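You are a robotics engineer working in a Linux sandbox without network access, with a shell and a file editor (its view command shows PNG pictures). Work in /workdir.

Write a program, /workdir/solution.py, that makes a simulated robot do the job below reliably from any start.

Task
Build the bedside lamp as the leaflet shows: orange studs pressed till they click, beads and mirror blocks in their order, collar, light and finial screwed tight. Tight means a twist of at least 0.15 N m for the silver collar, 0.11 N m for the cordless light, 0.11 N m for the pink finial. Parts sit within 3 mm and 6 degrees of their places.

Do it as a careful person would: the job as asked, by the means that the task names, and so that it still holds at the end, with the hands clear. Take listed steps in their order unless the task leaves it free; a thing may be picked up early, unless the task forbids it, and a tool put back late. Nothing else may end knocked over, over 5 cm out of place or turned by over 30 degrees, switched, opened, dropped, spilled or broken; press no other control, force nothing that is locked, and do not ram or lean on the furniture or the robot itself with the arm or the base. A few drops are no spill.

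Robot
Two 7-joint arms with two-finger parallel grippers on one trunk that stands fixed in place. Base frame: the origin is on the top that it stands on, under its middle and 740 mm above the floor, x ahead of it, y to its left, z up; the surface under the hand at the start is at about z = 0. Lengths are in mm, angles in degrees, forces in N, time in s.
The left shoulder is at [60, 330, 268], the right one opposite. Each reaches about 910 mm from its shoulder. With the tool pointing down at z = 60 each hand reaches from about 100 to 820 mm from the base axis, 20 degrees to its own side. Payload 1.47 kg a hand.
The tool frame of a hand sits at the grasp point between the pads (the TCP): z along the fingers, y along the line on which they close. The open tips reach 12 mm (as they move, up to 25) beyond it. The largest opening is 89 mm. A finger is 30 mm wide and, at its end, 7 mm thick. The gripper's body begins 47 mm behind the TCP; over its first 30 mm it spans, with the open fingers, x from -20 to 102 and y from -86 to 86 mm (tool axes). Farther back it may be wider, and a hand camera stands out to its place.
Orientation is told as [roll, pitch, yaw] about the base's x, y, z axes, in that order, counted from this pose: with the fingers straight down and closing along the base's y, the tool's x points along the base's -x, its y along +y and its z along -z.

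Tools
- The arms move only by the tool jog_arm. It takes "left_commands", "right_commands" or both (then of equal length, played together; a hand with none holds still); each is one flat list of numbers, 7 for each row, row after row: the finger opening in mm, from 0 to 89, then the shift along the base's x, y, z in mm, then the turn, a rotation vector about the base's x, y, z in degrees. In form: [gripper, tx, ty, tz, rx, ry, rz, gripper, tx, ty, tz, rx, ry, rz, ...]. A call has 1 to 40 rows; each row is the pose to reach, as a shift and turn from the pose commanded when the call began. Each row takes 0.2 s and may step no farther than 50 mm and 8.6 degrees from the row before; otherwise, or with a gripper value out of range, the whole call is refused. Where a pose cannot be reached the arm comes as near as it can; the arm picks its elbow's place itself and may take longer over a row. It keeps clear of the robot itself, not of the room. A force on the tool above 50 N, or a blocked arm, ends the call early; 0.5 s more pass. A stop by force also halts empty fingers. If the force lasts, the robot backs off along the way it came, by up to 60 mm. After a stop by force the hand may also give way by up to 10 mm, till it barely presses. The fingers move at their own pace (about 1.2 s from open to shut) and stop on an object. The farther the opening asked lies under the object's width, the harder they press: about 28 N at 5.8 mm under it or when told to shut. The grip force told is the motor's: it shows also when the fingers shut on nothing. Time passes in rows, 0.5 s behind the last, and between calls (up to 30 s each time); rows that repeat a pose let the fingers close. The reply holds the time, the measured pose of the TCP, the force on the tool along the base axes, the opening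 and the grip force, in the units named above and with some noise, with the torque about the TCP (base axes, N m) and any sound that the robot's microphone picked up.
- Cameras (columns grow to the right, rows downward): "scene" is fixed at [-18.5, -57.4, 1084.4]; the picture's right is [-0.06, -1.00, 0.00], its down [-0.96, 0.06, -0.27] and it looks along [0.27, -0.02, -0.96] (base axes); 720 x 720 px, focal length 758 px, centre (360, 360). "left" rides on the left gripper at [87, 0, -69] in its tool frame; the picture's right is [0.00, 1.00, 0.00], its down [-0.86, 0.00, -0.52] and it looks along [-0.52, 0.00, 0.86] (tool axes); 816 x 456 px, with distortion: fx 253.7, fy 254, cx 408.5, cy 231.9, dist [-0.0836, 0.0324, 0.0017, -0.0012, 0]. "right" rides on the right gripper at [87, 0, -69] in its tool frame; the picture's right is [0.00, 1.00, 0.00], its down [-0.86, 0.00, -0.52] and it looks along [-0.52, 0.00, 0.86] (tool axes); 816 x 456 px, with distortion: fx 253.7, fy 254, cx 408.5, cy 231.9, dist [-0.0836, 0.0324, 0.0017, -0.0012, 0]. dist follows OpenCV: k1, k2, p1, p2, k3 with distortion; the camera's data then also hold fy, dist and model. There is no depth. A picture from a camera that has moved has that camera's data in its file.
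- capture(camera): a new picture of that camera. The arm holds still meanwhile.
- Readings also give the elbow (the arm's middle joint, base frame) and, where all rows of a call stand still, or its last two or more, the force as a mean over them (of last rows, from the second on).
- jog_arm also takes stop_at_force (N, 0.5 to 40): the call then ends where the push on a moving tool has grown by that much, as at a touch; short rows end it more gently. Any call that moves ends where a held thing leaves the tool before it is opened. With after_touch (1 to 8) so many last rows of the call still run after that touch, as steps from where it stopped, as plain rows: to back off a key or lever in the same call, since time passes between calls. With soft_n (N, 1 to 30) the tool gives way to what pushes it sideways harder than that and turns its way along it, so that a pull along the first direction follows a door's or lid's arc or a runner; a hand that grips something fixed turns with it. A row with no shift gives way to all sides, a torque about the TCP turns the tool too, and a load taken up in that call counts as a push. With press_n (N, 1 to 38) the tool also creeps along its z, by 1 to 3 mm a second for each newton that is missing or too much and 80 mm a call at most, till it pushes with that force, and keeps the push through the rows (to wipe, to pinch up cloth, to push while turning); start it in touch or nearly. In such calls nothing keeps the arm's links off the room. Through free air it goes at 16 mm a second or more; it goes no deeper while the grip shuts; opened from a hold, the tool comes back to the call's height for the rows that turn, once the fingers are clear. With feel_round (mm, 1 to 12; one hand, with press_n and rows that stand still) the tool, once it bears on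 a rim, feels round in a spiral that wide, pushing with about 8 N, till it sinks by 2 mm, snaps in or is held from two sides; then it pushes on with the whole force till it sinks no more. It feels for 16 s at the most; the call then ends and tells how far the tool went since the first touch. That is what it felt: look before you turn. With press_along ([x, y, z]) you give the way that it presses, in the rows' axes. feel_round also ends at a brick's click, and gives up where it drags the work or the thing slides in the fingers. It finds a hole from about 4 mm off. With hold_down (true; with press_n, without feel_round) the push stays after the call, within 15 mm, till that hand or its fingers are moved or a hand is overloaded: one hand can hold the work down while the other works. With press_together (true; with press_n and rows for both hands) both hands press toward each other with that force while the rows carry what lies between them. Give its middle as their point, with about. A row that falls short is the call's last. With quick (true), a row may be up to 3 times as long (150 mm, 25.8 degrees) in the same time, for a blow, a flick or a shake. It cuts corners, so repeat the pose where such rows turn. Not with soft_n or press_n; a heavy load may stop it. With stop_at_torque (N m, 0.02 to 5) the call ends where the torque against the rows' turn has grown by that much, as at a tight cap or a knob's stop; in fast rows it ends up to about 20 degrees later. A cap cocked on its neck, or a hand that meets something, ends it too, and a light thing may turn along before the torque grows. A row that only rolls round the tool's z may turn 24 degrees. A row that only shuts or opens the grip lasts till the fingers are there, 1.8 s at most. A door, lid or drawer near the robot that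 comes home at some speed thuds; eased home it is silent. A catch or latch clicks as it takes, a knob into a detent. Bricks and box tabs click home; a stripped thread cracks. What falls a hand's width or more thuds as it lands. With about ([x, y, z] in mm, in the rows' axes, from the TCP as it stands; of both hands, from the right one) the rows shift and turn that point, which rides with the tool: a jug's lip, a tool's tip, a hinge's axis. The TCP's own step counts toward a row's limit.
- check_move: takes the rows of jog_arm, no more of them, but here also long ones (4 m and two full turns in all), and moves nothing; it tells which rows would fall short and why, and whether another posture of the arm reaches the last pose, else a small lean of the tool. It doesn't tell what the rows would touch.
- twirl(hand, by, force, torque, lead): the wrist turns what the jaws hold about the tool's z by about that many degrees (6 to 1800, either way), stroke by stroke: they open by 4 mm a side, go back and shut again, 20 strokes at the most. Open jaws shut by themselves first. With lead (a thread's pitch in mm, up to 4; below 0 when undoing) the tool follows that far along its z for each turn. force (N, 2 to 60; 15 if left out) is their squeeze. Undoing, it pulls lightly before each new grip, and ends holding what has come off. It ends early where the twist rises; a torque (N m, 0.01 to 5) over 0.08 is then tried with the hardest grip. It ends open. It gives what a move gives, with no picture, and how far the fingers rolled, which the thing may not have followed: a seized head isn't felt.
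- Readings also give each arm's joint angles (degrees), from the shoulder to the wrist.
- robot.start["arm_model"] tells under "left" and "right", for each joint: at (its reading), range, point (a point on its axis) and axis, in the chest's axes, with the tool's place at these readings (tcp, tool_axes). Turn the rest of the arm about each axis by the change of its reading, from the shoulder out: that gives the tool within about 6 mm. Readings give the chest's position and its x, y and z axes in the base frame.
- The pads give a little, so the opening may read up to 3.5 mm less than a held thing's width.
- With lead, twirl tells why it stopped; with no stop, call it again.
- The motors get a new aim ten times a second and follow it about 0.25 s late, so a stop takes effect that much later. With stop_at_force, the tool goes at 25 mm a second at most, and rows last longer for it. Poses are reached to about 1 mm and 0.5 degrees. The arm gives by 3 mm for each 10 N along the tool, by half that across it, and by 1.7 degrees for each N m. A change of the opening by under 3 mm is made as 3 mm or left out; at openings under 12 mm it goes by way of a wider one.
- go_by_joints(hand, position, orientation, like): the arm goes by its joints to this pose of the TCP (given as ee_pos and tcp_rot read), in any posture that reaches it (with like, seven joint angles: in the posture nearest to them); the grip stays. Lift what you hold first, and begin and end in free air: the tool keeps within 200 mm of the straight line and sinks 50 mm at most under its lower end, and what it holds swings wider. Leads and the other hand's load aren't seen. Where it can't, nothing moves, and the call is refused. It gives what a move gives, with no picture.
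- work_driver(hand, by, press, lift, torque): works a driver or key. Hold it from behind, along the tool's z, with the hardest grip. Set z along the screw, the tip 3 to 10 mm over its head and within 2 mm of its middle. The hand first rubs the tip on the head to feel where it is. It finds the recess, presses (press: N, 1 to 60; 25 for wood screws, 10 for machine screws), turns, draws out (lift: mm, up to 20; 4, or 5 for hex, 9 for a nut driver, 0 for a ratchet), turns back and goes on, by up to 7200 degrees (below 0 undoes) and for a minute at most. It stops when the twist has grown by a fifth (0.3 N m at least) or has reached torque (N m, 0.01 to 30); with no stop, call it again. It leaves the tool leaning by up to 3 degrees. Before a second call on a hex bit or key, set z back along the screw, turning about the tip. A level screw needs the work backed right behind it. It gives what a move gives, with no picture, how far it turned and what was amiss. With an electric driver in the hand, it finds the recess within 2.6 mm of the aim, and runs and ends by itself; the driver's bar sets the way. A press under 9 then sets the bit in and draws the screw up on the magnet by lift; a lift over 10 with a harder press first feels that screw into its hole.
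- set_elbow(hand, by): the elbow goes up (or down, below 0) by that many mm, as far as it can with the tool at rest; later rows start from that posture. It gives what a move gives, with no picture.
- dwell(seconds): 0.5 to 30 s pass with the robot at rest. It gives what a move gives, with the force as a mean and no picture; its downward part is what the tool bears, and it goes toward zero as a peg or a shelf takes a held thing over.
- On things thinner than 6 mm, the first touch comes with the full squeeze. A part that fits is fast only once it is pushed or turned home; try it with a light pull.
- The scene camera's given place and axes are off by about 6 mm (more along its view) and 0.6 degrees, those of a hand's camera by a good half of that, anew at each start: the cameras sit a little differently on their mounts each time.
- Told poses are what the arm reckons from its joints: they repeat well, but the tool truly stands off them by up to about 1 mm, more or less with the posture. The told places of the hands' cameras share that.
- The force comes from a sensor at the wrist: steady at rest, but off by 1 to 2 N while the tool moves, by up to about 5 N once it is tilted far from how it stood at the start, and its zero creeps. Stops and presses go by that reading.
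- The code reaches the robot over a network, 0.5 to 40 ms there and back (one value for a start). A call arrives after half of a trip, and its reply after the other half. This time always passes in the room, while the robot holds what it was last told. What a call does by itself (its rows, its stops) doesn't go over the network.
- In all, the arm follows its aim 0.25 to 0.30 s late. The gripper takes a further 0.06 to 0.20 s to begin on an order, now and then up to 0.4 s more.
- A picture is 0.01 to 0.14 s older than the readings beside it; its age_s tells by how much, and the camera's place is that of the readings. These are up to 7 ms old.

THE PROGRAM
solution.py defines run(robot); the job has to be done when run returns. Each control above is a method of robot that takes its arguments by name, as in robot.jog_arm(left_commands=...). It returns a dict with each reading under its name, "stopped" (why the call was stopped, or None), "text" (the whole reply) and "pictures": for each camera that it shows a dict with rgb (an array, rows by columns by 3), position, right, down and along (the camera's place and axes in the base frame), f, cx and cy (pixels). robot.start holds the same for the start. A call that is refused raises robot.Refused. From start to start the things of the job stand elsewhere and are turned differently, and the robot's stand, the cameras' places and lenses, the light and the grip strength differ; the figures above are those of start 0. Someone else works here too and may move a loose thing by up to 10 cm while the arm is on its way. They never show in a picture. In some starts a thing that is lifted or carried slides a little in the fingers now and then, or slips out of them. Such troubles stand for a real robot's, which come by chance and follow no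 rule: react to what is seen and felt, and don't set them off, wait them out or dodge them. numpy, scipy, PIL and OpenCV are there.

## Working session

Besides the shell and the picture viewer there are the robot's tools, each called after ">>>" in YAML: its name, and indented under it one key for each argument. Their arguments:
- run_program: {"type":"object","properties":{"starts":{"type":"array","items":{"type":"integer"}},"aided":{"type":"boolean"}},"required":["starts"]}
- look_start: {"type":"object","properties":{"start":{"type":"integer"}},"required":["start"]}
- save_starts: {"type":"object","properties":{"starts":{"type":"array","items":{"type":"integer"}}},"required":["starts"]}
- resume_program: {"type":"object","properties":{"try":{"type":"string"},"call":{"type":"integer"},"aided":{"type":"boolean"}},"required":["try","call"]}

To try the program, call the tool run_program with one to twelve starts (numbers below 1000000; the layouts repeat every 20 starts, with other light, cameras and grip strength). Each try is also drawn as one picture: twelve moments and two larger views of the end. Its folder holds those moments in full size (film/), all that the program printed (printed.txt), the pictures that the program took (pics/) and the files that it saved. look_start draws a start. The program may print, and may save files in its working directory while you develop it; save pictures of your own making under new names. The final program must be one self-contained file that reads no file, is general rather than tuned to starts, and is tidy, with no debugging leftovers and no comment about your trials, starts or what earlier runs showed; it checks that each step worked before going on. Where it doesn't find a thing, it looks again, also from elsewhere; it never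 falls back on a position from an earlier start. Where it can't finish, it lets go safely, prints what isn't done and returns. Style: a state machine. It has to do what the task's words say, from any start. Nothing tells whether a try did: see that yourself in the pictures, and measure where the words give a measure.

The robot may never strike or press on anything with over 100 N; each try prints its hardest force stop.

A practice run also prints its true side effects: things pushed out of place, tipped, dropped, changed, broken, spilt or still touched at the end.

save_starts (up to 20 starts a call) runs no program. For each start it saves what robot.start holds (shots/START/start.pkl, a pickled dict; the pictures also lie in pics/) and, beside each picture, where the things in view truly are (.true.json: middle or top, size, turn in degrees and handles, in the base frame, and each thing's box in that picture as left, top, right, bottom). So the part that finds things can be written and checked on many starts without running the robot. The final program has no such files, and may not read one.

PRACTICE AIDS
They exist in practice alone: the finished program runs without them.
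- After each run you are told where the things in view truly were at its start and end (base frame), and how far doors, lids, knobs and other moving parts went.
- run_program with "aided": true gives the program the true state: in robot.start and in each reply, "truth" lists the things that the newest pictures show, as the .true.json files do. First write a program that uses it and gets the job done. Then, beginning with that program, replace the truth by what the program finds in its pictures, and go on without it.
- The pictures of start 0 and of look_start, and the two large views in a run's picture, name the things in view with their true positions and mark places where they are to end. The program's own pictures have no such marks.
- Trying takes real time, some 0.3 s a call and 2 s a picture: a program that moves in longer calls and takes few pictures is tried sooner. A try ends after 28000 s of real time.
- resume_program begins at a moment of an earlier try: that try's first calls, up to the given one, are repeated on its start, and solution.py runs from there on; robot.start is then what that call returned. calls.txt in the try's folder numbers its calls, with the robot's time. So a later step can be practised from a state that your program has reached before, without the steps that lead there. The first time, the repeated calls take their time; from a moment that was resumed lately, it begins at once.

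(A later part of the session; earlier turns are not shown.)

```bash
cd /workdir; cat src/f_arm.py src/g_plans.py
```

```text
# ----------------------------------------------------------------------------- moving an arm

@dataclass
class Approach:
    """A straight way in to a pose, from a posture above everything on the table."""
    arm: "Arm"
    position: np.ndarray
    frame: np.ndarray
    way_out: np.ndarray
    opening: float
    entry: np.ndarray
    cost: float


class Arm:
    """One arm with its gripper and camera."""

    def __init__(self, robot, side, room):
        self.robot, self.side, self.room = robot, side, room
        self.sign = 1 if side == "left" else -1
        self.chain = Chain(robot.start["arm_model"][side], np.array(robot.start["chest position"]))
        self.home = self.chain.solve(np.array([[250.0, self.sign * 520, 400]]), hand_frame(180 + self.sign * 20)[None])[0][0]
        self.other = None
        self.load = None
        self.opening = FULL_OPEN
        self.way_out = UP
        self.read(robot.start)
        self.mount = Mount(robot.start["pictures"][side], self.position, self.frame)

    def read(self, reply):
        self.position = np.array(reply[self.side + "_ee_pos"], float)
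        self.frame = Rotation.from_euler("xyz", reply[self.side + "_tcp_rot"], degrees=True).as_matrix() @ TOOL_DOWN
        self.joints = np.array(reply[self.side + "_joint angles"], float)
        self.force = np.array(reply[self.side + "_contact_force"], float)
        self.width = reply[self.side + "_grip_width"]
        self.stopped = reply["stopped"]
        self.heard = str(reply.get("heard", ""))
        self.text = reply["text"]

    def call(self, control, **arguments):
        try:
            self.read(getattr(self.robot, control)(**arguments))
        except self.robot.Refused as refusal:
            raise Setback(f"{control} was refused: {refusal}") from refusal
        trace(self, control, arguments)  # DEV
        if self.load and self.width < self.load.kind.width - 5:
            name, self.load = self.load.kind.name, None
            raise Setback(f"the {name} slipped out of the fingers")

    def look(self):
        reply = self.robot.capture(camera=self.side)
        view = View(reply["pictures"][self.side], self.mount, Part(FINGERS, self.position, self.frame), self.width)
        record(self, view, reply)  # DEV
        return view

    # Straight moves

    def rows(self, position, frame, pace):
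        shift, spin = position - self.position, turn_between(self.frame, frame)
        count = int(np.ceil(max(np.linalg.norm(shift) / pace, np.linalg.norm(spin) / 8, 1)))
        shares = np.r_[np.linspace(0, 1, min(count, 39) + 1)[1:], 1][:, None]
        rows = np.c_[np.full(len(shares), self.opening), shares * shift, shares * spin]
        return {self.side + "_commands": rows.ravel().tolist()}

    def jog(self, position, frame=None, pace=40.0, **options):
        self.call("jog_arm", **self.rows(position, self.frame if frame is None else frame, pace), **options)

    def is_at(self, position, frame, within=3.0):
        return (np.linalg.norm(position - self.position) < within
                and np.linalg.norm(turn_between(self.frame, frame)) < within)

    def move(self, position, frame=None, pace=40.0, **options):
        """Goes straight to a pose and makes sure that it got there."""
        frame = self.frame if frame is None else frame
        self.jog(position, frame, pace, **options)
        if not self.is_at(position, frame):
            raise Setback(f"the {self.side} hand did not get through: {self.stopped}")

    def can_move(self, position, frame):
        return "every row is in reach" in self.robot.check_move(**self.rows(position, frame, 40.0))["text"]

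    def set_opening(self, opening):
        self.opening = float(np.clip(opening, 0, FULL_OPEN))
        self.call("jog_arm", **{self.side + "_commands": [self.opening] + [0.0] * 6})

    # Keeping clear

    def solids(self, q):
        """This arm in a posture, as an obstacle for the other one."""
        balls = self.chain.links(q[None])[0]
        position, frame = self.chain.pose(q)
        return ([Solid.rod(a, b, 75) for a, b in ((self.chain.shoulder, balls[3]), (balls[3], balls[8]))]
                + [Solid.rod(balls[8], position + frame[:, 2] * 25, 110)] + self.chain.column)

    def gaps(self, q, position, frame, opening, solids, other):
        """Room left for the fingers and for the rest of the arm."""
        robot = STAND + other
        own = robot + self.chain.column
        fingers = placed(finger_points(opening), position, frame)
        rest = np.minimum(clearance(solids + own, placed(BODY, position, frame)),
                          clearance(solids + robot, self.chain.links(q), Chain.LINK_RADII))
        return np.minimum(clearance(solids, fingers), clearance(own, fingers) - 5), rest

    def level(self, frame):
        """Height of the TCP at which the hand and its load pass over everything."""
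        points = np.vstack([BODY, finger_points(20.0)] + ([self.load.points()] if self.load else []))
        return self.room.top() + 30 - (points @ np.swapaxes(frame, -1, -2))[..., 2].min(-1)

    def approaches(self, position, frame, opening, cost, solids, way_out=UP):
        """Those of the poses that the arm can come to on a straight way, the cheapest first."""
        q, fine = self.chain.solve(position, frame)
        way_out = np.broadcast_to(way_out, position.shape)
        rise = np.maximum(self.level(frame) - position[:, 2], 0) / way_out[:, 2]
        cost = cost + (np.abs(q[:, 2]) + np.abs(q[:, 4]) / 2 + np.abs(q[:, 6]) / 6) / 60
        left, parked = np.flatnonzero(fine), self.other.solids(self.other.home)
        finger_gap, body_gap, slack = np.full((3, len(q)), 40.0)
        for share in (0, 0.04, 0.1, 0.18, 0.28, 0.4, 0.52, 0.64, 0.76, 0.88, 1):
            if not len(left):
                return []
            at = position[left] + way_out[left] * (rise[left] * share)[:, None]
            q[left], fine = self.chain.follow(q[left], at, frame[left], 3)
            fingers, rest = self.gaps(q[left], at, frame[left], opening, solids, parked)
            finger_gap[left], body_gap[left] = np.minimum(finger_gap[left], fingers), np.minimum(body_gap[left], rest)
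            slack[left] = np.minimum(slack[left], self.chain.slack(q[left]))
            left = left[fine & (fingers > 0.5) & (rest > 4) & (slack[left] > 4)]
        cost = cost + 20 / np.maximum(body_gap, 1) + 20 / np.maximum(slack, 1)
        return [Approach(self, position[i], frame[i], way_out[i], opening, q[i], cost[i])
                for i in left[np.argsort(cost[left])]]

    # Long moves

    def is_clear(self, start, end):
        """Whether the arm and its load pass everything while the joints turn evenly."""
        q = np.linspace(start, end, int(np.abs(end - start).max() / 4) + 2)
        position, frame, _, _ = self.chain.forward(q)
        other = self.other.solids(self.other.joints)
        gaps = [*self.gaps(q, position, frame, self.width, self.room.solids(), other),
                position[:, 2] - self.level(frame) + 28]
        if self.load:
            solids = self.room.furniture() + STAND + self.chain.column + other
            gaps.append(clearance(solids, placed(self.load.points(), position, frame)))
        gap = np.min(gaps, 0)
        return gap.min() > min(12, gap[0] - 1, gap[-1] - 1)

    def raised(self, q, by):
        position, frame = self.chain.pose(q)
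        return self.chain.follow(q[None], position + UP * by, frame, 8)[0][0]

    def rise(self):
        """Backs out the way it came in, to above everything."""
        height = self.level(self.frame) - self.position[2]
        if height > 3:
            self.move(self.position + self.way_out * height / self.way_out[2])

    def travel(self, goal):
        """Goes by the joints to a posture, over everything on the table."""
        self.rise()
        middle = self.chain.solve(np.array([[330, self.sign * 230, self.room.top() + 200]]), hand_frame(180)[None])[0][0]
        lifted = [[self.raised(self.joints, by), self.raised(goal, by)] for by in (60, 130)]
        routes = [[], lifted[0][:1], lifted[0][1:], [middle], *lifted, [lifted[1][0], middle, lifted[1][1]]]
        for route in routes:
            stops = [self.joints, *route, goal]
            if all(self.is_clear(a, b) for a, b in zip(stops, stops[1:])):
                for q in stops[1:]:
                    self.go_by_joints(q)
                return
        raise Setback(f"no free way for the {self.side} arm")

    def go_by_joints(self, q):
        position, frame = self.chain.pose(q)
        if np.abs(q - self.joints).max() > 2:
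            angles = Rotation.from_matrix(frame @ TOOL_DOWN).as_euler("xyz", degrees=True)
            self.call("go_by_joints", hand=self.side, position=position.tolist(), orientation=angles.tolist(),
                      like=q.tolist())
            if not self.is_at(position, frame, 6.0):
                raise Setback(f"the {self.side} arm stopped on its way: {self.stopped}")
        self.way_out = UP

    def park(self):
        if not self.is_at(*self.chain.pose(self.home), 10.0):
            self.travel(self.home)


def enter(approaches):
    """Takes an arm to the start of the first approach whose way in the robot confirms."""
    for approach in sorted(approaches, key=lambda approach: approach.cost)[:8]:
        arm = approach.arm
        arm.other.park()
        try:
            arm.travel(approach.entry)
        except Setback:
            note('   travel failed', sys.exc_info()[1])  # DEV
            continue
        arm.way_out = approach.way_out
        if arm.can_move(approach.position, approach.frame):
            return approach
        note('   way in refused', np.round(approach.position), np.round(approach.entry))  # DEV
    raise Setback("no arm can get there")


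# ----------------------------------------------------------------------------- choosing hand poses

LEANS = np.arange(-40, 86, 5)
LEANED = np.array([hand_frame(0, lean) for lean in LEANS])
SPREAD = 14.0


def cheapest(arms, position, frame, cost, ways, solids):
    """Approaches to the cheapest poses that can be reached; each way is an opening, a slant and its cost."""
    found, order = [], np.argsort(cost)
    for batch in np.array_split(order, len(order) // 60 + 1):
        if len(batch) and (len(found) < 4 or cost[batch[0]] + 2 < min(approach.cost for approach in found)):
            for arm, (opening, slant, extra) in product(arms, ways):
                way_out = unit(UP * (1 - slant) - frame[batch, :, 2] * slant)
                found += arm.approaches(position[batch], frame[batch], opening, cost[batch] + extra, solids, way_out)
    return found


def viewpoints(arms, point, distance, earlier, solids):
    """Approaches from which a camera sees a point, from another side than the earlier views."""
    yaws, leans = lattice(np.arange(0, 360, 20), [0, -20, -40, 20], [0]).T[:2]
    frame = np.array([hand_frame(yaw, lean) for yaw, lean in zip(yaws, leans)])
    position = point - frame[:, :, 2] * distance
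    lens = position + frame @ LENS
    cost = np.abs(leans + 8) / 12
    for view in earlier:
        cost += 3 * np.maximum(unit(lens - point) @ unit(view.position - point) - 0.65, 0) / 0.35 * 2
    sight = np.linspace(point, lens, 40, axis=1)[:, 3:]
    cost += 10 * (clearance(solids + STAND + arms[0].room.columns, sight) < 8)
    return cheapest(arms, position, frame, cost, [(FULL_OPEN, 1, 0)], solids)


def rightings(load):
    """For each lean of the hand: what it costs to set its load down so, and the TCP's height over the floor."""
    kind, upward = load.kind, LEANED[:, 2].T
    under_load = -(load.points() @ upward).min(0)
    under_hand = np.maximum(6 - (BODY @ upward).min(0), 1.5 - (finger_points(kind.width) @ upward).min(0))
    fall = np.maximum(under_hand - under_load, 0)
    tilt = np.degrees(np.arccos(np.clip(load.axis @ upward, -1, 1)))
    cost = np.where(tilt < kind.wobble, 6 * (tilt / kind.wobble) ** 2, 15 + np.abs(tilt - 90) / 3)
    return cost + fall / 3 + (LEANS / 60) ** 4, under_load + fall


def can_fit(load):
    """Whether a part sits straight and deep enough in the fingers to go to its place as it is."""
    kind, grip = load.kind, load.at(load.kind.grip)
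    return (angle_between(load.axis, -UP) < 6 and abs(grip[0]) < (2.0 if kind.twist else 7.0)
            and tip_reach(kind.width) - grip[2] > kind.depth / 3)


def grip_yaws(part):
    """Yaws of the hand that suit a part, each with its cost: the fingers should close across its axis."""
    if part.kind.square:
        return [(bearing(side) + turned, 0) for side in part.frame.T[:2] if abs(side[2]) < 0.4 for turned in (90, 270)]
    lying = np.hypot(*part.axis[:2])
    askew = [(turned, abs(np.sin(np.radians(turned))) * lying) for turned in range(0, 360, 15)]
    return [(bearing(part.axis) + turned, 30 * share * (share > 0.1)) for turned, share in askew if share < 0.6]


def grips(arms, part):
    """Approaches that take a part by its sides: fit for its place if that can be, else fit for righting it."""
    kind, room = part.kind, arms[0].room
    shares = (1, 0.7, 0.45, 0.2) + (1.5,) * int(60 < part.tilt < 120)
    poses = []
    for (yaw, askew), lean in product(grip_yaws(part), LEANS[LEANS <= 70]):
        frame = hand_frame(yaw, lean)
        for shift, share in product((0, -5, 5, -9, 9), shares) if lean % 10 == 0 or part.tilt > 8 and not askew else ():
            position = part.at(kind.grip) - frame @ [shift, 0, tip_reach(kind.width) - kind.depth * share]
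            poses.append((position, frame, askew + abs(shift) / 4 + abs(lean) / 20 + 6 * (1 - share)))
    position, frame, cost = (np.array(column) for column in zip(*poses))
    others = room.solids([part])
    free = clearance(others, placed(finger_points(kind.width), position, frame), enough=2.0) > 0.9
    position, frame, cost = position[free], frame[free], cost[free]
    for i, pose in enumerate(zip(position, frame)):
        load = part.seen_from(*pose)
        cost[i] += 0 if can_fit(load) else 8 + rightings(load)[0].min()
    for miss in lattice([-2, 2], [-2, 2], [0]) if len(cost) else ():
        cost += 1.5 * (clearance(others, placed(finger_points(kind.width + SPREAD), position + miss, frame), enough=2.0) < 0)
    ways = [(kind.width + SPREAD, 0, 0), (kind.width + SPREAD / 2, 0, 3), (kind.width + SPREAD, 0.8, 1)]
    return cheapest(arms, position, frame, cost, ways, room.solids())


def landed(part):
    """How a part comes to rest on the mat when it is let go."""
    return resting(part.kind, part.centre, MAT_TOP, 0 if part.tilt < part.kind.wobble else 90,
                   part.yaw if part.tilt < 10 else bearing(part.axis))


def set_downs(arm):
    """Approaches that put the arm's load on a free spot of the mat, as upright as can be and good to take again."""
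    room, load = arm.room, arm.load
    low, high = room.mat.centre - room.mat.half + 35 + load.kind.radius, room.mat.centre + room.mat.half - 50 - load.kind.radius
    spots = lattice(np.arange(high[0], low[0], -30), np.arange(low[1], high[1], 30), [MAT_TOP])
    solids = [solid for part in room.parts() for solid in part.solids()]
    free = clearance(solids, spots[:, None] + UP * 8, enough=200.0) - load.kind.radius
    awkward = 240 / np.maximum(free, 1) + np.abs(spots[:, 1] - arm.sign * 150) / 200
    for middle, room_wanted in ((arm.chain.shoulder, 310), (arm.other.chain.shoulder, 310), (room.base.foot, 170)):
        awkward += np.maximum(room_wanted - np.linalg.norm((spots - middle)[:, :2], axis=1), 0) / 10
    costs, heights = rightings(load)
    poses = []
    for spot, i, yaw in product(np.argsort(awkward)[:25], np.argsort(costs)[:4], range(0, 360, 30)):
        frame = hand_frame(yaw, LEANS[i])
        position = (spots[spot] - frame @ load.centre) * [1, 1, 0] + UP * (MAT_TOP + heights[i])
        poses.append((position, frame, costs[i] + awkward[spot]))
    position, frame, cost = (np.array(column) for column in zip(*poses))
    found = cheapest([arm], position, frame, cost, [(load.kind.width + SPREAD, 0, 0)], room.solids())
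    weighed = []
    for approach in sorted(found, key=lambda approach: approach.cost)[:14]:
        part = landed(load.moved(approach.position, approach.frame))
        again = min([grip.cost for grip in grips([arm, arm.other], part)] + [60])
        approach.cost += again
        weighed.append(approach)
        if len(weighed) > 2 and again < (17 if part.tilt > 45 else 6):
            break
    return weighed


def fittings(arm, step):
    """Approaches that bring the arm's load to where it meets its pin or post, square with the base."""
    load, place = arm.load, arm.room.place_of(step)
    period = np.gcd(load.kind.period, 90) if load.kind.period else 5
    yaws = place.yaw - bearing(TOOL_DOWN @ load.frame[:, 0]) + np.arange(0, 360, period)
    frame = np.array([hand_frame(yaw) for yaw in yaws])
    position = place.at(0 if load.kind is STUD else step.lead_in) - frame @ load.foot
    return arm.approaches(position, frame, load.kind.width + SPREAD, 0.0, arm.room.solids())
```

```bash
cd /workdir; cat src/h_builder.py src/z_dev.py; cat build.py tr.sh
```

```text
# ----------------------------------------------------------------------------- the job

OVERVIEW = ((290, 400, 340, 180, 16), (290, 130, 340, 180, 16), (230, 130, 340, 180, -10), (330, 400, 340, 180, -15),
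            (350, 60, 240, 180, 0), (350, 60, 330, 90, 0), (350, 60, 330, 270, 0), (350, 60, 240, 20, 0),
            (350, 0, 400, 180, 0))
MOST_SETBACKS = 10
POST_IN_HAND = 45.0


class LampBuilder:
    """The state machine: each state does one thing, checks it and returns the next state."""

    def __init__(self, robot):
        self.room = Room()
        self.arms = left, right = [Arm(robot, side, self.room) for side in ("left", "right")]
        left.other, right.other = right, left
        self.room.columns = left.chain.column + right.chain.column
        self.arm = left
        self.part = None         # the loose part that is being worked on
        self.views = []          # the latest close views of it
        self.last_seen = None    # where something went missing
        self.setbacks = 0        # in the present step

    @property
    def step(self):
        return LEAFLET[len(self.room.built)]

    def run(self):
        state = self.survey
        while state:
            note('STATE', state.__name__, len(self.room.built), 'setbacks', self.setbacks, 't', round(time.time() - T0))  # DEV
            try:
                state = state()
            except Setback as setback:
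                print(f"Step {len(self.room.built) + 1}: {setback}.")
                note('SETBACK', setback)  # DEV
                self.setbacks += 1
                state = self.recover if self.setbacks < MOST_SETBACKS else self.give_up

    # Finding things

    def overview(self):
        """Pictures of the whole mat and what lies round it."""
        views, aside = [], 25 * heading(100 * self.setbacks) * (self.setbacks > 0)
        turns = np.array([0, -20, 20, -40, 40, -60, 60])
        for arm, (x, y, z, yaw, lean) in product(self.arms, OVERVIEW):
            position = np.array([x, arm.sign * y, max(z, self.room.top() + 60)]) + aside
            frames = np.array([hand_frame(arm.sign * yaw + turned, lean) for turned in turns])
            approaches = arm.approaches(np.tile(position, (len(turns), 1)), frames, FULL_OPEN, np.abs(turns) / 10,
                                        self.room.solids())
            if approaches:
                views.append(self.look_from(approaches))
        return views

    def look_from(self, approaches):
        approach = enter(approaches)
        self.arm = approach.arm
        self.arm.opening = FULL_OPEN
        self.arm.move(approach.position, approach.frame)
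        return self.arm.look()

    def look_at(self, point, distance, earlier, without=()):
        arms = [self.arm] if abs(point[1]) < 60 else [self.arms[int(point[1] < 0)]]
        solids = self.room.solids(without)
        return self.look_from(viewpoints(arms, point, distance, earlier, solids)
                              or viewpoints(self.arms, point, distance + 70, earlier, solids))

    def missing(self):
        kinds = [step.kind for step in LEAFLET[len(self.room.built):]] + [BASE] * (self.room.base is None)
        for part in self.room.loose:
            kinds.remove(part.kind)
        return kinds

    def find_missing(self, views, around=None):
        for large in (True, False):
            self.room.search([kind for kind in self.missing() if (kind.radius > 30) == large], views, around)

    def survey(self):
        """Finds the mat, the base and every part, and calibrates the cameras on them."""
        room, mounts = self.room, [arm.mount for arm in self.arms]
        room.base, room.loose = None, []
        views = self.overview()
        room.measure_mat(views)
        marks = [resting(kind, spot, room.floor(spot)) for kind in (STUD, PINK_BEAD, BLUE_BEAD)
                 for spot in room.spots(kind, views)[:4]]
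        adjust([(mark, room.best_views(mark.centre, views, most=30), SLIDING) for mark in marks], (12, 10, 8, 6, 4, 3), mounts)
        room.measure_mat(views)
        self.find_missing(views)
        adjust([(part, room.best_views(part.centre, views, [part], 30), SLIDING) for part in room.parts() if part.tilt < 1],
               (3, 2, 2, 2), mounts)
        note('mounts', *[m.error.round(1) for m in mounts], 'mat', room.mat.centre - room.mat.half, room.mat.centre + room.mat.half)  # DEV
        for part in room.parts(): audit('survey', part, views)  # DEV
        if room.base is None or len(self.missing()) > 4:
            raise Setback("the kit does not show")
        return self.choose

    def search(self):
        """Looks for what is missing: first round where it was, then everywhere."""
        around, self.last_seen = self.last_seen, None
        if around is None:
            views = self.overview()
        else:
            views = []
            for _ in range(3):
                views.append(self.look_at(around * [1, 1, 0] + UP * MAT_TOP, 230, views))
        self.find_missing(views, around)
        for part in self.room.parts(): audit('search', part, views)  # DEV
        if around is None and self.lacks_for_step():
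            raise Setback(f"the {self.step.kind.name if self.room.base else BASE.name} is nowhere to be seen")
        return self.choose

    def lacks_for_step(self):
        return self.room.base is None or all(part.kind is not self.step.kind for part in self.room.loose)

    def lose(self, part):
        """Forgets a part that is no longer where it was seen."""
        self.room.loose.remove(part)
        self.last_seen = part.centre
        raise Setback(f"the {part.kind.name} is not where it was")

    def choose(self):
        if len(self.room.built) == len(LEAFLET):
            return self.finish
        if self.last_seen is not None or self.lacks_for_step():
            return self.search
        parts = [part for part in self.room.loose if part.kind is self.step.kind]
        if self.step.kind is SHADE:
            parts = [part for part in self.room.loose if part.kind is FINIAL and apart(part.foot, self.room.base.foot) < 140] or parts
        if self.part not in parts or self.setbacks % 4 == 3:
            self.part = min(parts, key=lambda part: (part is self.part, apart(part.centre, self.arm.position)))
        return self.examine

    def examine(self):
        """Looks at the part from close by, from side after side, till it is sure how it lies."""
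        part, self.views = self.part, []
        point = part.at(part.kind.grip) if part.kind is SHADE else part.centre
        for distance in (130, 100, 100, 100):
            self.views.append(self.look_at(point, distance, self.views, [part] * (part.kind is not SHADE)))
            if len(self.views) > 1:
                best, *others = self.room.locate(part.kind, part.centre, self.views, 12.0)
                audit('examine', best, self.views, [(round(p.tilt), round(p.evidence)) for p in [best] + others[:5]])  # DEV
                if best.score < LEAST_SCORE:
                    self.lose(part)
                if all(other.evidence < 0.7 * best.evidence for other in others if angle_between(other.axis, best.axis) > 20):
                    break
        part.foot, part.frame, part.score = best.foot, best.frame, best.score
        return self.pick

    # Handling

    def pick(self):
        part, kind = self.part, self.part.kind
        approach = enter(grips(self.arms, part))
        arm = self.arm = approach.arm
        load = part.seen_from(approach.position, approach.frame)
        note('   grip', load.at(kind.grip).round(1), load.axis.round(2), 'opening', approach.opening, 'cost', round(approach.cost, 1))  # DEV
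        arm.opening = approach.opening
        arm.move(approach.position + approach.way_out * 45, approach.frame)
        view, before = arm.look(), part.foot
        adjust([(slide(part, [view], 4.0), [view], SLIDING[:2])], (3, 2, 2))
        rate(part, [view])
        audit('hover', part, [view], (part.foot - before).round(1))  # DEV
        if part.score < LEAST_SCORE * 0.8:
            self.lose(part)
        arm.move(approach.position + part.foot - before, approach.frame, stop_at_force=10)
        arm.set_opening(0)
        if abs(arm.width - kind.width) > 4.5:
            arm.set_opening(approach.opening)
            raise Setback(f"the fingers did not close on the {kind.name}")
        arm.load = part.seen_from(arm.position, arm.frame)
        arm.load.foot[1] -= arm.load.at(kind.grip)[1]
        self.room.loose.remove(part)
        arm.rise()
        return self.carry if can_fit(load) and kind is self.step.kind else self.set_down

    def set_down(self):
        """Puts the load on a free spot of the mat, to be looked at and taken anew."""
        arm = self.arm
        approach = enter(set_downs(arm))
        arm.move(approach.position + UP * 12, approach.frame)
        in_hand(arm, arm.look())  # DEV
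        arm.jog(approach.position - UP * 1.5, approach.frame, stop_at_force=4)
        if not arm.is_at(approach.position, approach.frame, 12.0):
            raise Setback("the way down to the mat is blocked")
        part = self.release()
        note('   set down', part.centre.round(), 'tilt', round(part.tilt))  # DEV
        self.part = landed(part)
        self.room.loose.append(self.part)
        arm.rise()
        return self.choose

    def release(self):
        arm = self.arm
        part, arm.load = arm.load.moved(arm.position, arm.frame), None
        arm.set_opening(part.kind.width + SPREAD)
        return part

    def sight_lamp(self, view):
        """Brings the base's place up to date, and tells where the step's part is to go."""
        base = self.room.base
        before = base.foot  # DEV
        adjust([(base, [view], SLIDING)], (4, 3, 2, 2))
        rate(base, [view])
        audit('lamp', base, [view], (base.foot - before).round(1))  # DEV
        return self.room.place_of(self.step)

    def carry(self):
        """Brings the load right over its pin or post."""
        arm, step = self.arm, self.step
        approach = enter(fittings(arm, step))
        for height in (30.0, 8.0):
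            view = arm.look()
            in_hand(arm, view)  # DEV
            view.cover(arm.load.moved(arm.position, arm.frame).points())
            goal = self.sight_lamp(view).at(step.lead_in + height) - approach.frame @ arm.load.foot
            if height > 10 and arm.position[2] - goal[2] < 20:
                goal[2] -= 22
                arm.move(goal, approach.frame, stop_at_force=8)
                break
            arm.move(goal, approach.frame, stop_at_force=8)
        return self.fit

    def press(self, force, feel):
        self.arm.call("jog_arm", **{self.arm.side + "_commands": [self.arm.opening, 0, 0, 0, 0, 0, 0] * 5},
                      press_n=force, feel_round=feel)
        note('   ', self.arm.text[-400:].replace('\n', ' | ') if VERBOSE else '')  # DEV

    def height_left(self):
        arm = self.arm
        return (arm.position + arm.frame @ arm.load.foot - self.room.place_of(self.step).foot)[2]

    def fit(self):
        """Feels the load onto its pin or post and lowers it."""
        arm, step = self.arm, self.step
        if step.kind is STUD:
            self.press(28, 4)
            note('   left', self.height_left())  # DEV
            if "snap" not in arm.heard:
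                raise Setback("the stud did not click")
        elif step.kind.twist:
            self.press(8, 3)
            note('   left', self.height_left())  # DEV
            if self.height_left() > step.lead_in - 2:
                raise Setback(f"the {step.kind.name} did not find its thread")
            return self.screw
        else:
            for _ in range(3):
                self.press(8, 4)
                note('   left', self.height_left())  # DEV
                if self.height_left() < 3 or arm.position[2] < MAT_TOP + POST_TOP - POST_IN_HAND + 8:
                    break
            else:
                raise Setback(f"the {step.kind.name} did not slide on")
        self.release()
        return self.check

    def screw(self):
        arm, step = self.arm, self.step
        in_hand(arm, arm.look())  # DEV
        arm.load = None
        for _ in range(5):
            arm.call("twirl", hand=arm.side, by=720, force=25, torque=step.kind.twist, lead=1.25)
            note('   ', arm.text[-400:].replace('\n', ' | ') if VERBOSE else '')  # DEV
            if "torque asked" in (arm.stopped or ""):
                break
        else:
            raise Setback(f"the {step.kind.name} does not get tight")
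        arm.set_opening(step.kind.width + SPREAD)
        return self.check

    def check(self):
        """Looks whether the part sits in its place."""
        arm, step = self.arm, self.step
        arm.move(arm.position + UP * 50)
        arm.rise() if step.kind is not STUD else None
        view = arm.look()
        place = self.sight_lamp(view)
        adjust([(place, [view], SETTLING[2:])], (4, 3, 2, 2))
        rate(place, [view])
        audit('check', place, [view], (place.foot - self.room.place_of(step).foot).round(1))  # DEV
        self.room.built.append(Part(step.kind, step.place, place.seen_from(self.room.base.foot, self.room.base.frame).frame))
        self.setbacks = 0
        return self.choose

    # Ending

    def recover(self):
        arm = self.arm
        arm.rise()
        return self.set_down if arm.load else self.choose if self.room.base else self.survey

    def finish(self):
        for arm in self.arms:
            arm.park()
        print("The lamp is built.")

    def give_up(self):
        print("Not done:", ", ".join(step.kind.name for step in LEAFLET[len(self.room.built):]) + ".")


def run(robot):
    LampBuilder(robot).run()
    dump()  # DEV
import sys, pickle, time  # DEV
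np.set_printoptions(precision=1, suppress=True, linewidth=200)  # DEV
TRACE, LOG, T0, VERBOSE = [], [], time.time(), True  # DEV
def note(*words):  # DEV
    if not TRACE: TRACE.append(open('trace.txt', 'w', buffering=1))  # DEV
    print(*words, file=TRACE[0])  # DEV
def trace(arm, control, arguments):  # DEV
    extra = {k: v for k, v in arguments.items() if not k.endswith('commands') and k not in ('hand', 'position', 'orientation', 'like')}  # DEV
    rpy = Rotation.from_matrix(arm.frame @ TOOL_DOWN).as_euler('xyz', degrees=True)  # DEV
    note('      .', arm.side[0], control[:5], extra or '', np.round(arm.position, 1), np.round(rpy).astype(int), 'F', np.round(arm.force).astype(int), 'w', arm.width, np.round(arm.joints).astype(int) if control[0] == 'g' else '', arm.stopped or '', arm.heard)  # DEV
def record(arm, view, reply):  # DEV
    view.truth, view.number = reply.get('truth') or [], len(LOG)  # DEV
    pic = dict(reply['pictures'][arm.side]); pic['rgb'] = cv2.imencode('.png', pic['rgb'])[1]  # DEV
    pose = lambda p: (p.kind.name, p.foot.copy(), p.frame.copy()) if p else None  # DEV
    entry = dict(tag=sys._getframe(2).f_code.co_name, side=arm.side, pic=pic, position=arm.position, frame=arm.frame, width=arm.width, truth=view.truth, load=pose(arm.load), mount=(arm.mount.place, arm.mount.axes, arm.mount.error.copy()), base=pose(arm.room.base), built=len(arm.room.built), loose=[pose(p) for p in arm.room.loose])  # DEV
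    LOG.append(0); pickle.dump(entry, open('views.pks', 'ab'))  # DEV
def truth_of(part, views):  # DEV
    things = [t for v in views for t in v.truth if t['name'].split()[-1] == part.kind.name.split()[-1] and t['name'][:3] == part.kind.name[:3]]  # DEV
    return min(things[::-1], key=lambda t: round(np.linalg.norm(t['centre'] - part.at(part.kind.height / 2)))) if things else None  # DEV
def audit(tag, part, views, *more):  # DEV
    t = truth_of(part, views)  # DEV
    against = ('err', part.at(part.kind.height / 2) - t['centre'], 'true tilt', t['tilt'], 'yaw', t['yaw'], t['foot_top_z']) if t else ()  # DEV
    note('   ', tag, '#%d' % views[-1].number, part.kind.name, part.foot, 'tilt %d yaw %d score %.2f' % (part.tilt, part.yaw, part.score), *more, *against)  # DEV
def in_hand(arm, view):  # DEV
    part = arm.load.moved(arm.position, arm.frame)  # DEV
    t = truth_of(part, [view]); rate(part, [view]); s0 = part.score  # DEV
    off = (t['centre'] - part.at(part.kind.height / 2)) @ arm.frame if t else None  # DEV
    ways = np.zeros((4, 6)); ways[:3, :3] = arm.frame.T * [[2], [0.5], [2]]; ways[3, 3:] = arm.frame[:, 1] * 4  # DEV
    adjust([(part, [view], ways)], (6, 4, 3, 2, 2)); rate(part, [view]); seen = part.seen_from(arm.position, arm.frame)  # DEV
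    note('    in hand #%d' % view.number, part.kind.name, 'score %.2f -> %.2f' % (s0, part.score), 'seen off', seen.centre - arm.load.centre, 'axis x %.1f' % np.degrees(seen.axis[0] - arm.load.axis[0]), 'true off', off, 'tilt', t and t['tilt'])  # DEV
def dump():  # DEV
    print('real time', round(time.time() - T0), 'pictures', len(LOG))  # DEV
import sys,glob
final='final' in sys.argv
extra=[a for a in sys.argv[1:] if a.endswith('.py')]
files=sorted(glob.glob('/workdir/src/*.py'))
out=''.join(open(f).read() for f in files)
if final: out=''.join(l for l in out.splitlines(True) if not l.rstrip().endswith('# DEV')).rstrip()+'\n'
open('/workdir/lamp.py','w').write(out) if not final else None
for f in extra: out+='\n'+open(f).read()
if 'lib' not in sys.argv: open('/workdir/solution.py','w').write(out)
print(out.count('\n'),'lines')
#!/bin/bash
# tr.sh run from_regex to_regex
grep -v "^      \.\|^    survey\|^    search\|STATE choose\|STATE recover" runs/$1/trace.txt | sed -E 's/^ +[^ ]*.*(joints allow[^|]*\|)//; s/\| chest position.*//; s/ true tilt/ T/; s/setbacks/sb/; s/mirror |orange |silver |cordless |lamp base //' | cut -c1-${2:-170}
```

```bash
cd /workdir; cat data.py; cat dev/cal1.py; cat dev/plan0.py; ls dev; ls start0 start0/pics
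```

```text
import pickle,cv2,numpy as np,glob
import lamp; from lamp import *
KINDS={'lamp base':BASE,'orange gem stud':STUD,'black bead':BLACK_BEAD,'pink bead':PINK_BEAD,'blue bead':BLUE_BEAD,'mirror block':BLOCK,'silver collar':COLLAR,'cordless light':LIGHT,'lamp shade':SHADE,'pink finial':FINIAL}
RUNS={int(f.split('start')[1].split('/')[0]):f for f in sorted(glob.glob('/workdir/runs/01[34]*/views.pkl'))}
def load(s,tags=('survey','calib','close'),cal=False):
    mounts={'left':Mount(),'right':Mount()}; out=[]
    if cal:
        for k,e in pickle.load(open('/workdir/dev/mounts.pkl','rb'))[s].items(): mounts[k].error=e.copy()
    for v in pickle.load(open(RUNS.get(s,s),'rb')):
        if not v['tag'].startswith(tags): continue
        pic=dict(v['pic']); pic['rgb']=cv2.imdecode(pic['rgb'],1)
        w=View(pic,mounts[v['side']],Part(FINGERS,v['position'],v['frame']),v['width'])
        w.tag=v['tag']; w.truth=v['truth']; w.side=v['side']; w.raw=pic['rgb']; w.hand=(v['position'],v['frame']); out.append(w)
    return out,mounts
def truths(views):
    T=[]
    for v in views:
        for t in v.truth:
            if t['name'] in KINDS and not any(u['name']==t['name'] and (np.linalg.norm(np.subtract(u['centre'],t['centre']))<15 or t['name']=='cordless light') for u in T): T.append(t)
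    return T
def part_of(t):
    k=KINDS[t['name']]; c=np.array(t['centre'],float); return Part(k,np.array([c[0],c[1],t['foot_top_z'][0]]),upright_frame(UP,t['yaw']))
def draw(view,parts,centre,radius,S=250):
    u=view.project(np.array(centre,float)); r=radius*254/np.linalg.norm(view.position-centre); k=S/(2*r)
    im=cv2.warpAffine(view.raw[...,::-1],np.array([[k,0,S/2-k*u[0]],[0,k,S/2-k*u[1]]]),(S,S),flags=cv2.INTER_CUBIC)
    for p in parts:
        for px in view.outline(p)[1]: cv2.circle(im,tuple(np.round(((px-u)*k+S/2)*8).astype(int)),8,(0,255,0),-1,cv2.LINE_AA,3)
    return im
def sheet(ims,n,f='/workdir/pics/m.png'):
    ims=list(ims)
    while len(ims)%n: ims.append(ims[0]*0)
    cv2.imwrite(f,np.vstack([np.hstack(ims[i:i+n]) for i in range(0,len(ims),n)]))
def agreement(p,vs): return rate(p,vs).score
BYNAME={k.name:k for k in KINDS.values()}
def entries(run):
    f=open('/workdir/runs/%s/views.pks'%run,'rb'); out=[]
    while True:
        try: out.append(pickle.load(f))
        except EOFError: return out
def mount_of(e): return Mount(e['pic'],e['position'],e['frame'])
def view_of(e,mount=None):
    if mount is None: mount=mount_of(e); mount.place,mount.axes,mount.error=[a.copy() for a in e['mount']]
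    pic=dict(e['pic']); pic['rgb']=cv2.imdecode(pic['rgb'],1)
    w=View(pic,mount,Part(FINGERS,e['position'],e['frame']),e['width'])
    w.raw=pic['rgb']; w.truth=e['truth']; w.e=e; return w
def posed(t): return Part(BYNAME[t[0]],t[1].copy(),t[2].copy())
import sys; sys.path.insert(0,'/workdir')
from data import *
np.set_printoptions(precision=1,suppress=True,linewidth=200)
for run in sys.argv[1:]:
    E=entries(run); mounts={'left':mount_of(E[0]),'right':mount_of(E[9])}; ms=list(mounts.values())
    views=[view_of(e,mounts[e['side']]) for e in E[:18]]
    print(run,'widths',sorted({v.e['width'] for v in views}))
    room=Room(); room.loose=[posed(p) for p in E[18]['loose']]; room.base=posed(E[18]['base'])
    fingers=[(v.fingers,[v],FIXED) for v in views]
    adjust(fingers,(24,16,10,6,3),ms); print('  fingers only',*[m.error for m in ms],np.round([rate(f,v).score for f,v,_ in fingers],1))
    S=[(p,room.best_views(p.centre,views,[p],30),SLIDING) for p in room.parts() if p.tilt<1]
    f0=[v.focal.copy() for v in views]
    for sc in (1,):
        for v,f in zip(views,f0): v.focal=f*sc
        adjust(S+fingers,(8,6,4,3,2,2),ms)
        print('  ',sc,[int(sum(rate(p,[v for v in vs if v.mount is m]).evidence for p,vs,_ in S)) for m in ms],*[m.error.round(2) for m in ms])
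    print('   old',[e['mount'] for e in (E[18:]) if e['side']=='left'][0],[e['mount'] for e in (E[18:]) if e['side']=='right'][0])
    pickle.dump(mounts,open('runs/%s/mounts.pkl'%run,'wb'))
    out={}
    T=truths(views); print('   errs',np.array([min([p.at(p.kind.height/2)-t['centre'] for t in T],key=np.linalg.norm)[:2] for p,_,_ in S]).T)
    for e in E:
        if not e['load']: continue
        v=view_of(e,mounts[e['side']]); part=posed(e['load']).moved(e['position'],e['frame']); c=part.centre
        t=min([t for t in e['truth'] if KINDS.get(t['name']) is part.kind],key=lambda t:np.linalg.norm(t['centre']-c))
        true=(t['centre']-part.at(part.kind.height/2))@e['frame']
        ways=np.zeros((2,6)); ways[:,:3]=e['frame'].T[:2]*2
        adjust([(part,[v],ways)],(6,4,3,2,2)); rate(part,[v])
        out.setdefault(e['side'],[]).append('%s %.1f,%.1f|%.1f,%.1f'%(part.kind.name.split()[-1][:3],*((part.centre-c)@e['frame'])[:2],true[0],true[2]))
    for k in out: print('  ',k,' ; '.join(out[k]))
import sys; sys.path.insert(0,'/workdir')
from data import *
import json,time
import os; FLIP=int(os.environ.get('FLIP',0))
class Fake:
    def __init__(s,st): s.start=st
def setup(s):
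    st=pickle.load(open(f'/workdir/shots/{s}/start.pkl','rb')); b=LampBuilder(Fake(st)); room=b.room
    things=json.load(open(f'/workdir/shots/{s}/pics/000_scene.true.json'))['things']
    for t in things:
        if t['name'] not in KINDS: continue
        k=KINDS[t['name']]; c=np.array(t['centre'],float)
        if k is BASE: room.base=Part(k,np.array([c[0],c[1],10.]),upright_frame(UP,t['yaw'])); continue
        ang=t['yaw']+FLIP if not 5<t['tilt']<60 else 180
        p=resting(k,c,t['foot_top_z'][0],t['tilt'] if t['tilt']>3 else 0,ang); room.loose.append(p)
    lo,hi=pickle.load(open('/workdir/dev/mats.pkl','rb'))[s]
    if lo[0]==120: lo,hi={5:((191,-388),(511,478)),6:((142,-500),(462,366)),13:((142,-388),(462,478))}.get(s,((191,-520),(511,440)))
    room.mat=Solid.box((*lo,-10),(*hi,10))
    return b
if __name__=='__main__':
  for s in map(int,sys.argv[1:]):
    b=setup(s); room=b.room; out=[]; t0=time.time()
    for step in LEAFLET:
        part=[p for p in room.loose if p.kind is step.kind][0]; line=''
        for n in range(4):
            v=viewpoints([b.arms[int(part.foot[1]<0)]],part.centre if part.kind is not SHADE else part.at(79),100,[],room.solids([part]))
            if not v: line+=' NOVIEW'
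            g=sorted(grips(b.arms,part),key=lambda a:a.cost)
            if not g: line+=' NOGRIP %s T%d'%(part.foot.round(),part.tilt); room.loose.remove(part); arm=None; break
            a=g[0]; arm=a.arm; arm.load=part.seen_from(a.position,a.frame); room.loose.remove(part)
            lean=np.degrees(np.arcsin(a.frame[2,0]))
            if a.cost>7 and (a.cost>15 or part.tilt>5): line+=' [%s T%d %s lean%d x%.0f op%d c%.0f n%d]'%(part.foot[:2].round().astype(int),part.tilt,arm.side[0],lean,arm.load.at(part.kind.grip)[0],a.opening-part.kind.width,a.cost,len(g))
            if can_fit(arm.load): break
            d=sorted(set_downs(arm),key=lambda a:a.cost)
            if not d: line+=' NODOWN'; arm.load=arm=None; break
            q=arm.load.moved(d[0].position,d[0].frame); arm.load=None
            if line: line+=' down(lean%d tilt%d fall%.0f c%.0f)'%(np.degrees(np.arcsin(d[0].frame[2,0])),q.tilt,q.bottom-10,d[0].cost)
            part=landed(q); room.loose.append(part)
        if arm and arm.load:
            f=fittings(arm,step); arm.load=None
            if not f or f[0].cost>5: line+=' FIT n%d c%.0f'%(len(f),f[0].cost if f else 0)
        room.built.append(Part(step.kind,step.place,np.eye(3))) if step.kind is not SHADE or apart(room.loose[0].foot,room.base.foot)>140 else None
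        if line: out.append('   '+step.kind.name.split()[-1]+line)
    print(s,room.base.foot,round(time.time()-t0)); print('\n'.join(out),flush=True)
cal0.py
cal1.py
close0.py
collect.py
det0.py
det1.py
det2.py
mats.pkl
mounts.pkl
ov.py
plan0.py
shape.py
start0:
pics

start0/pics:
000_left.json
000_left.png
000_right.json
000_right.png
000_scene.json
000_scene.png
```

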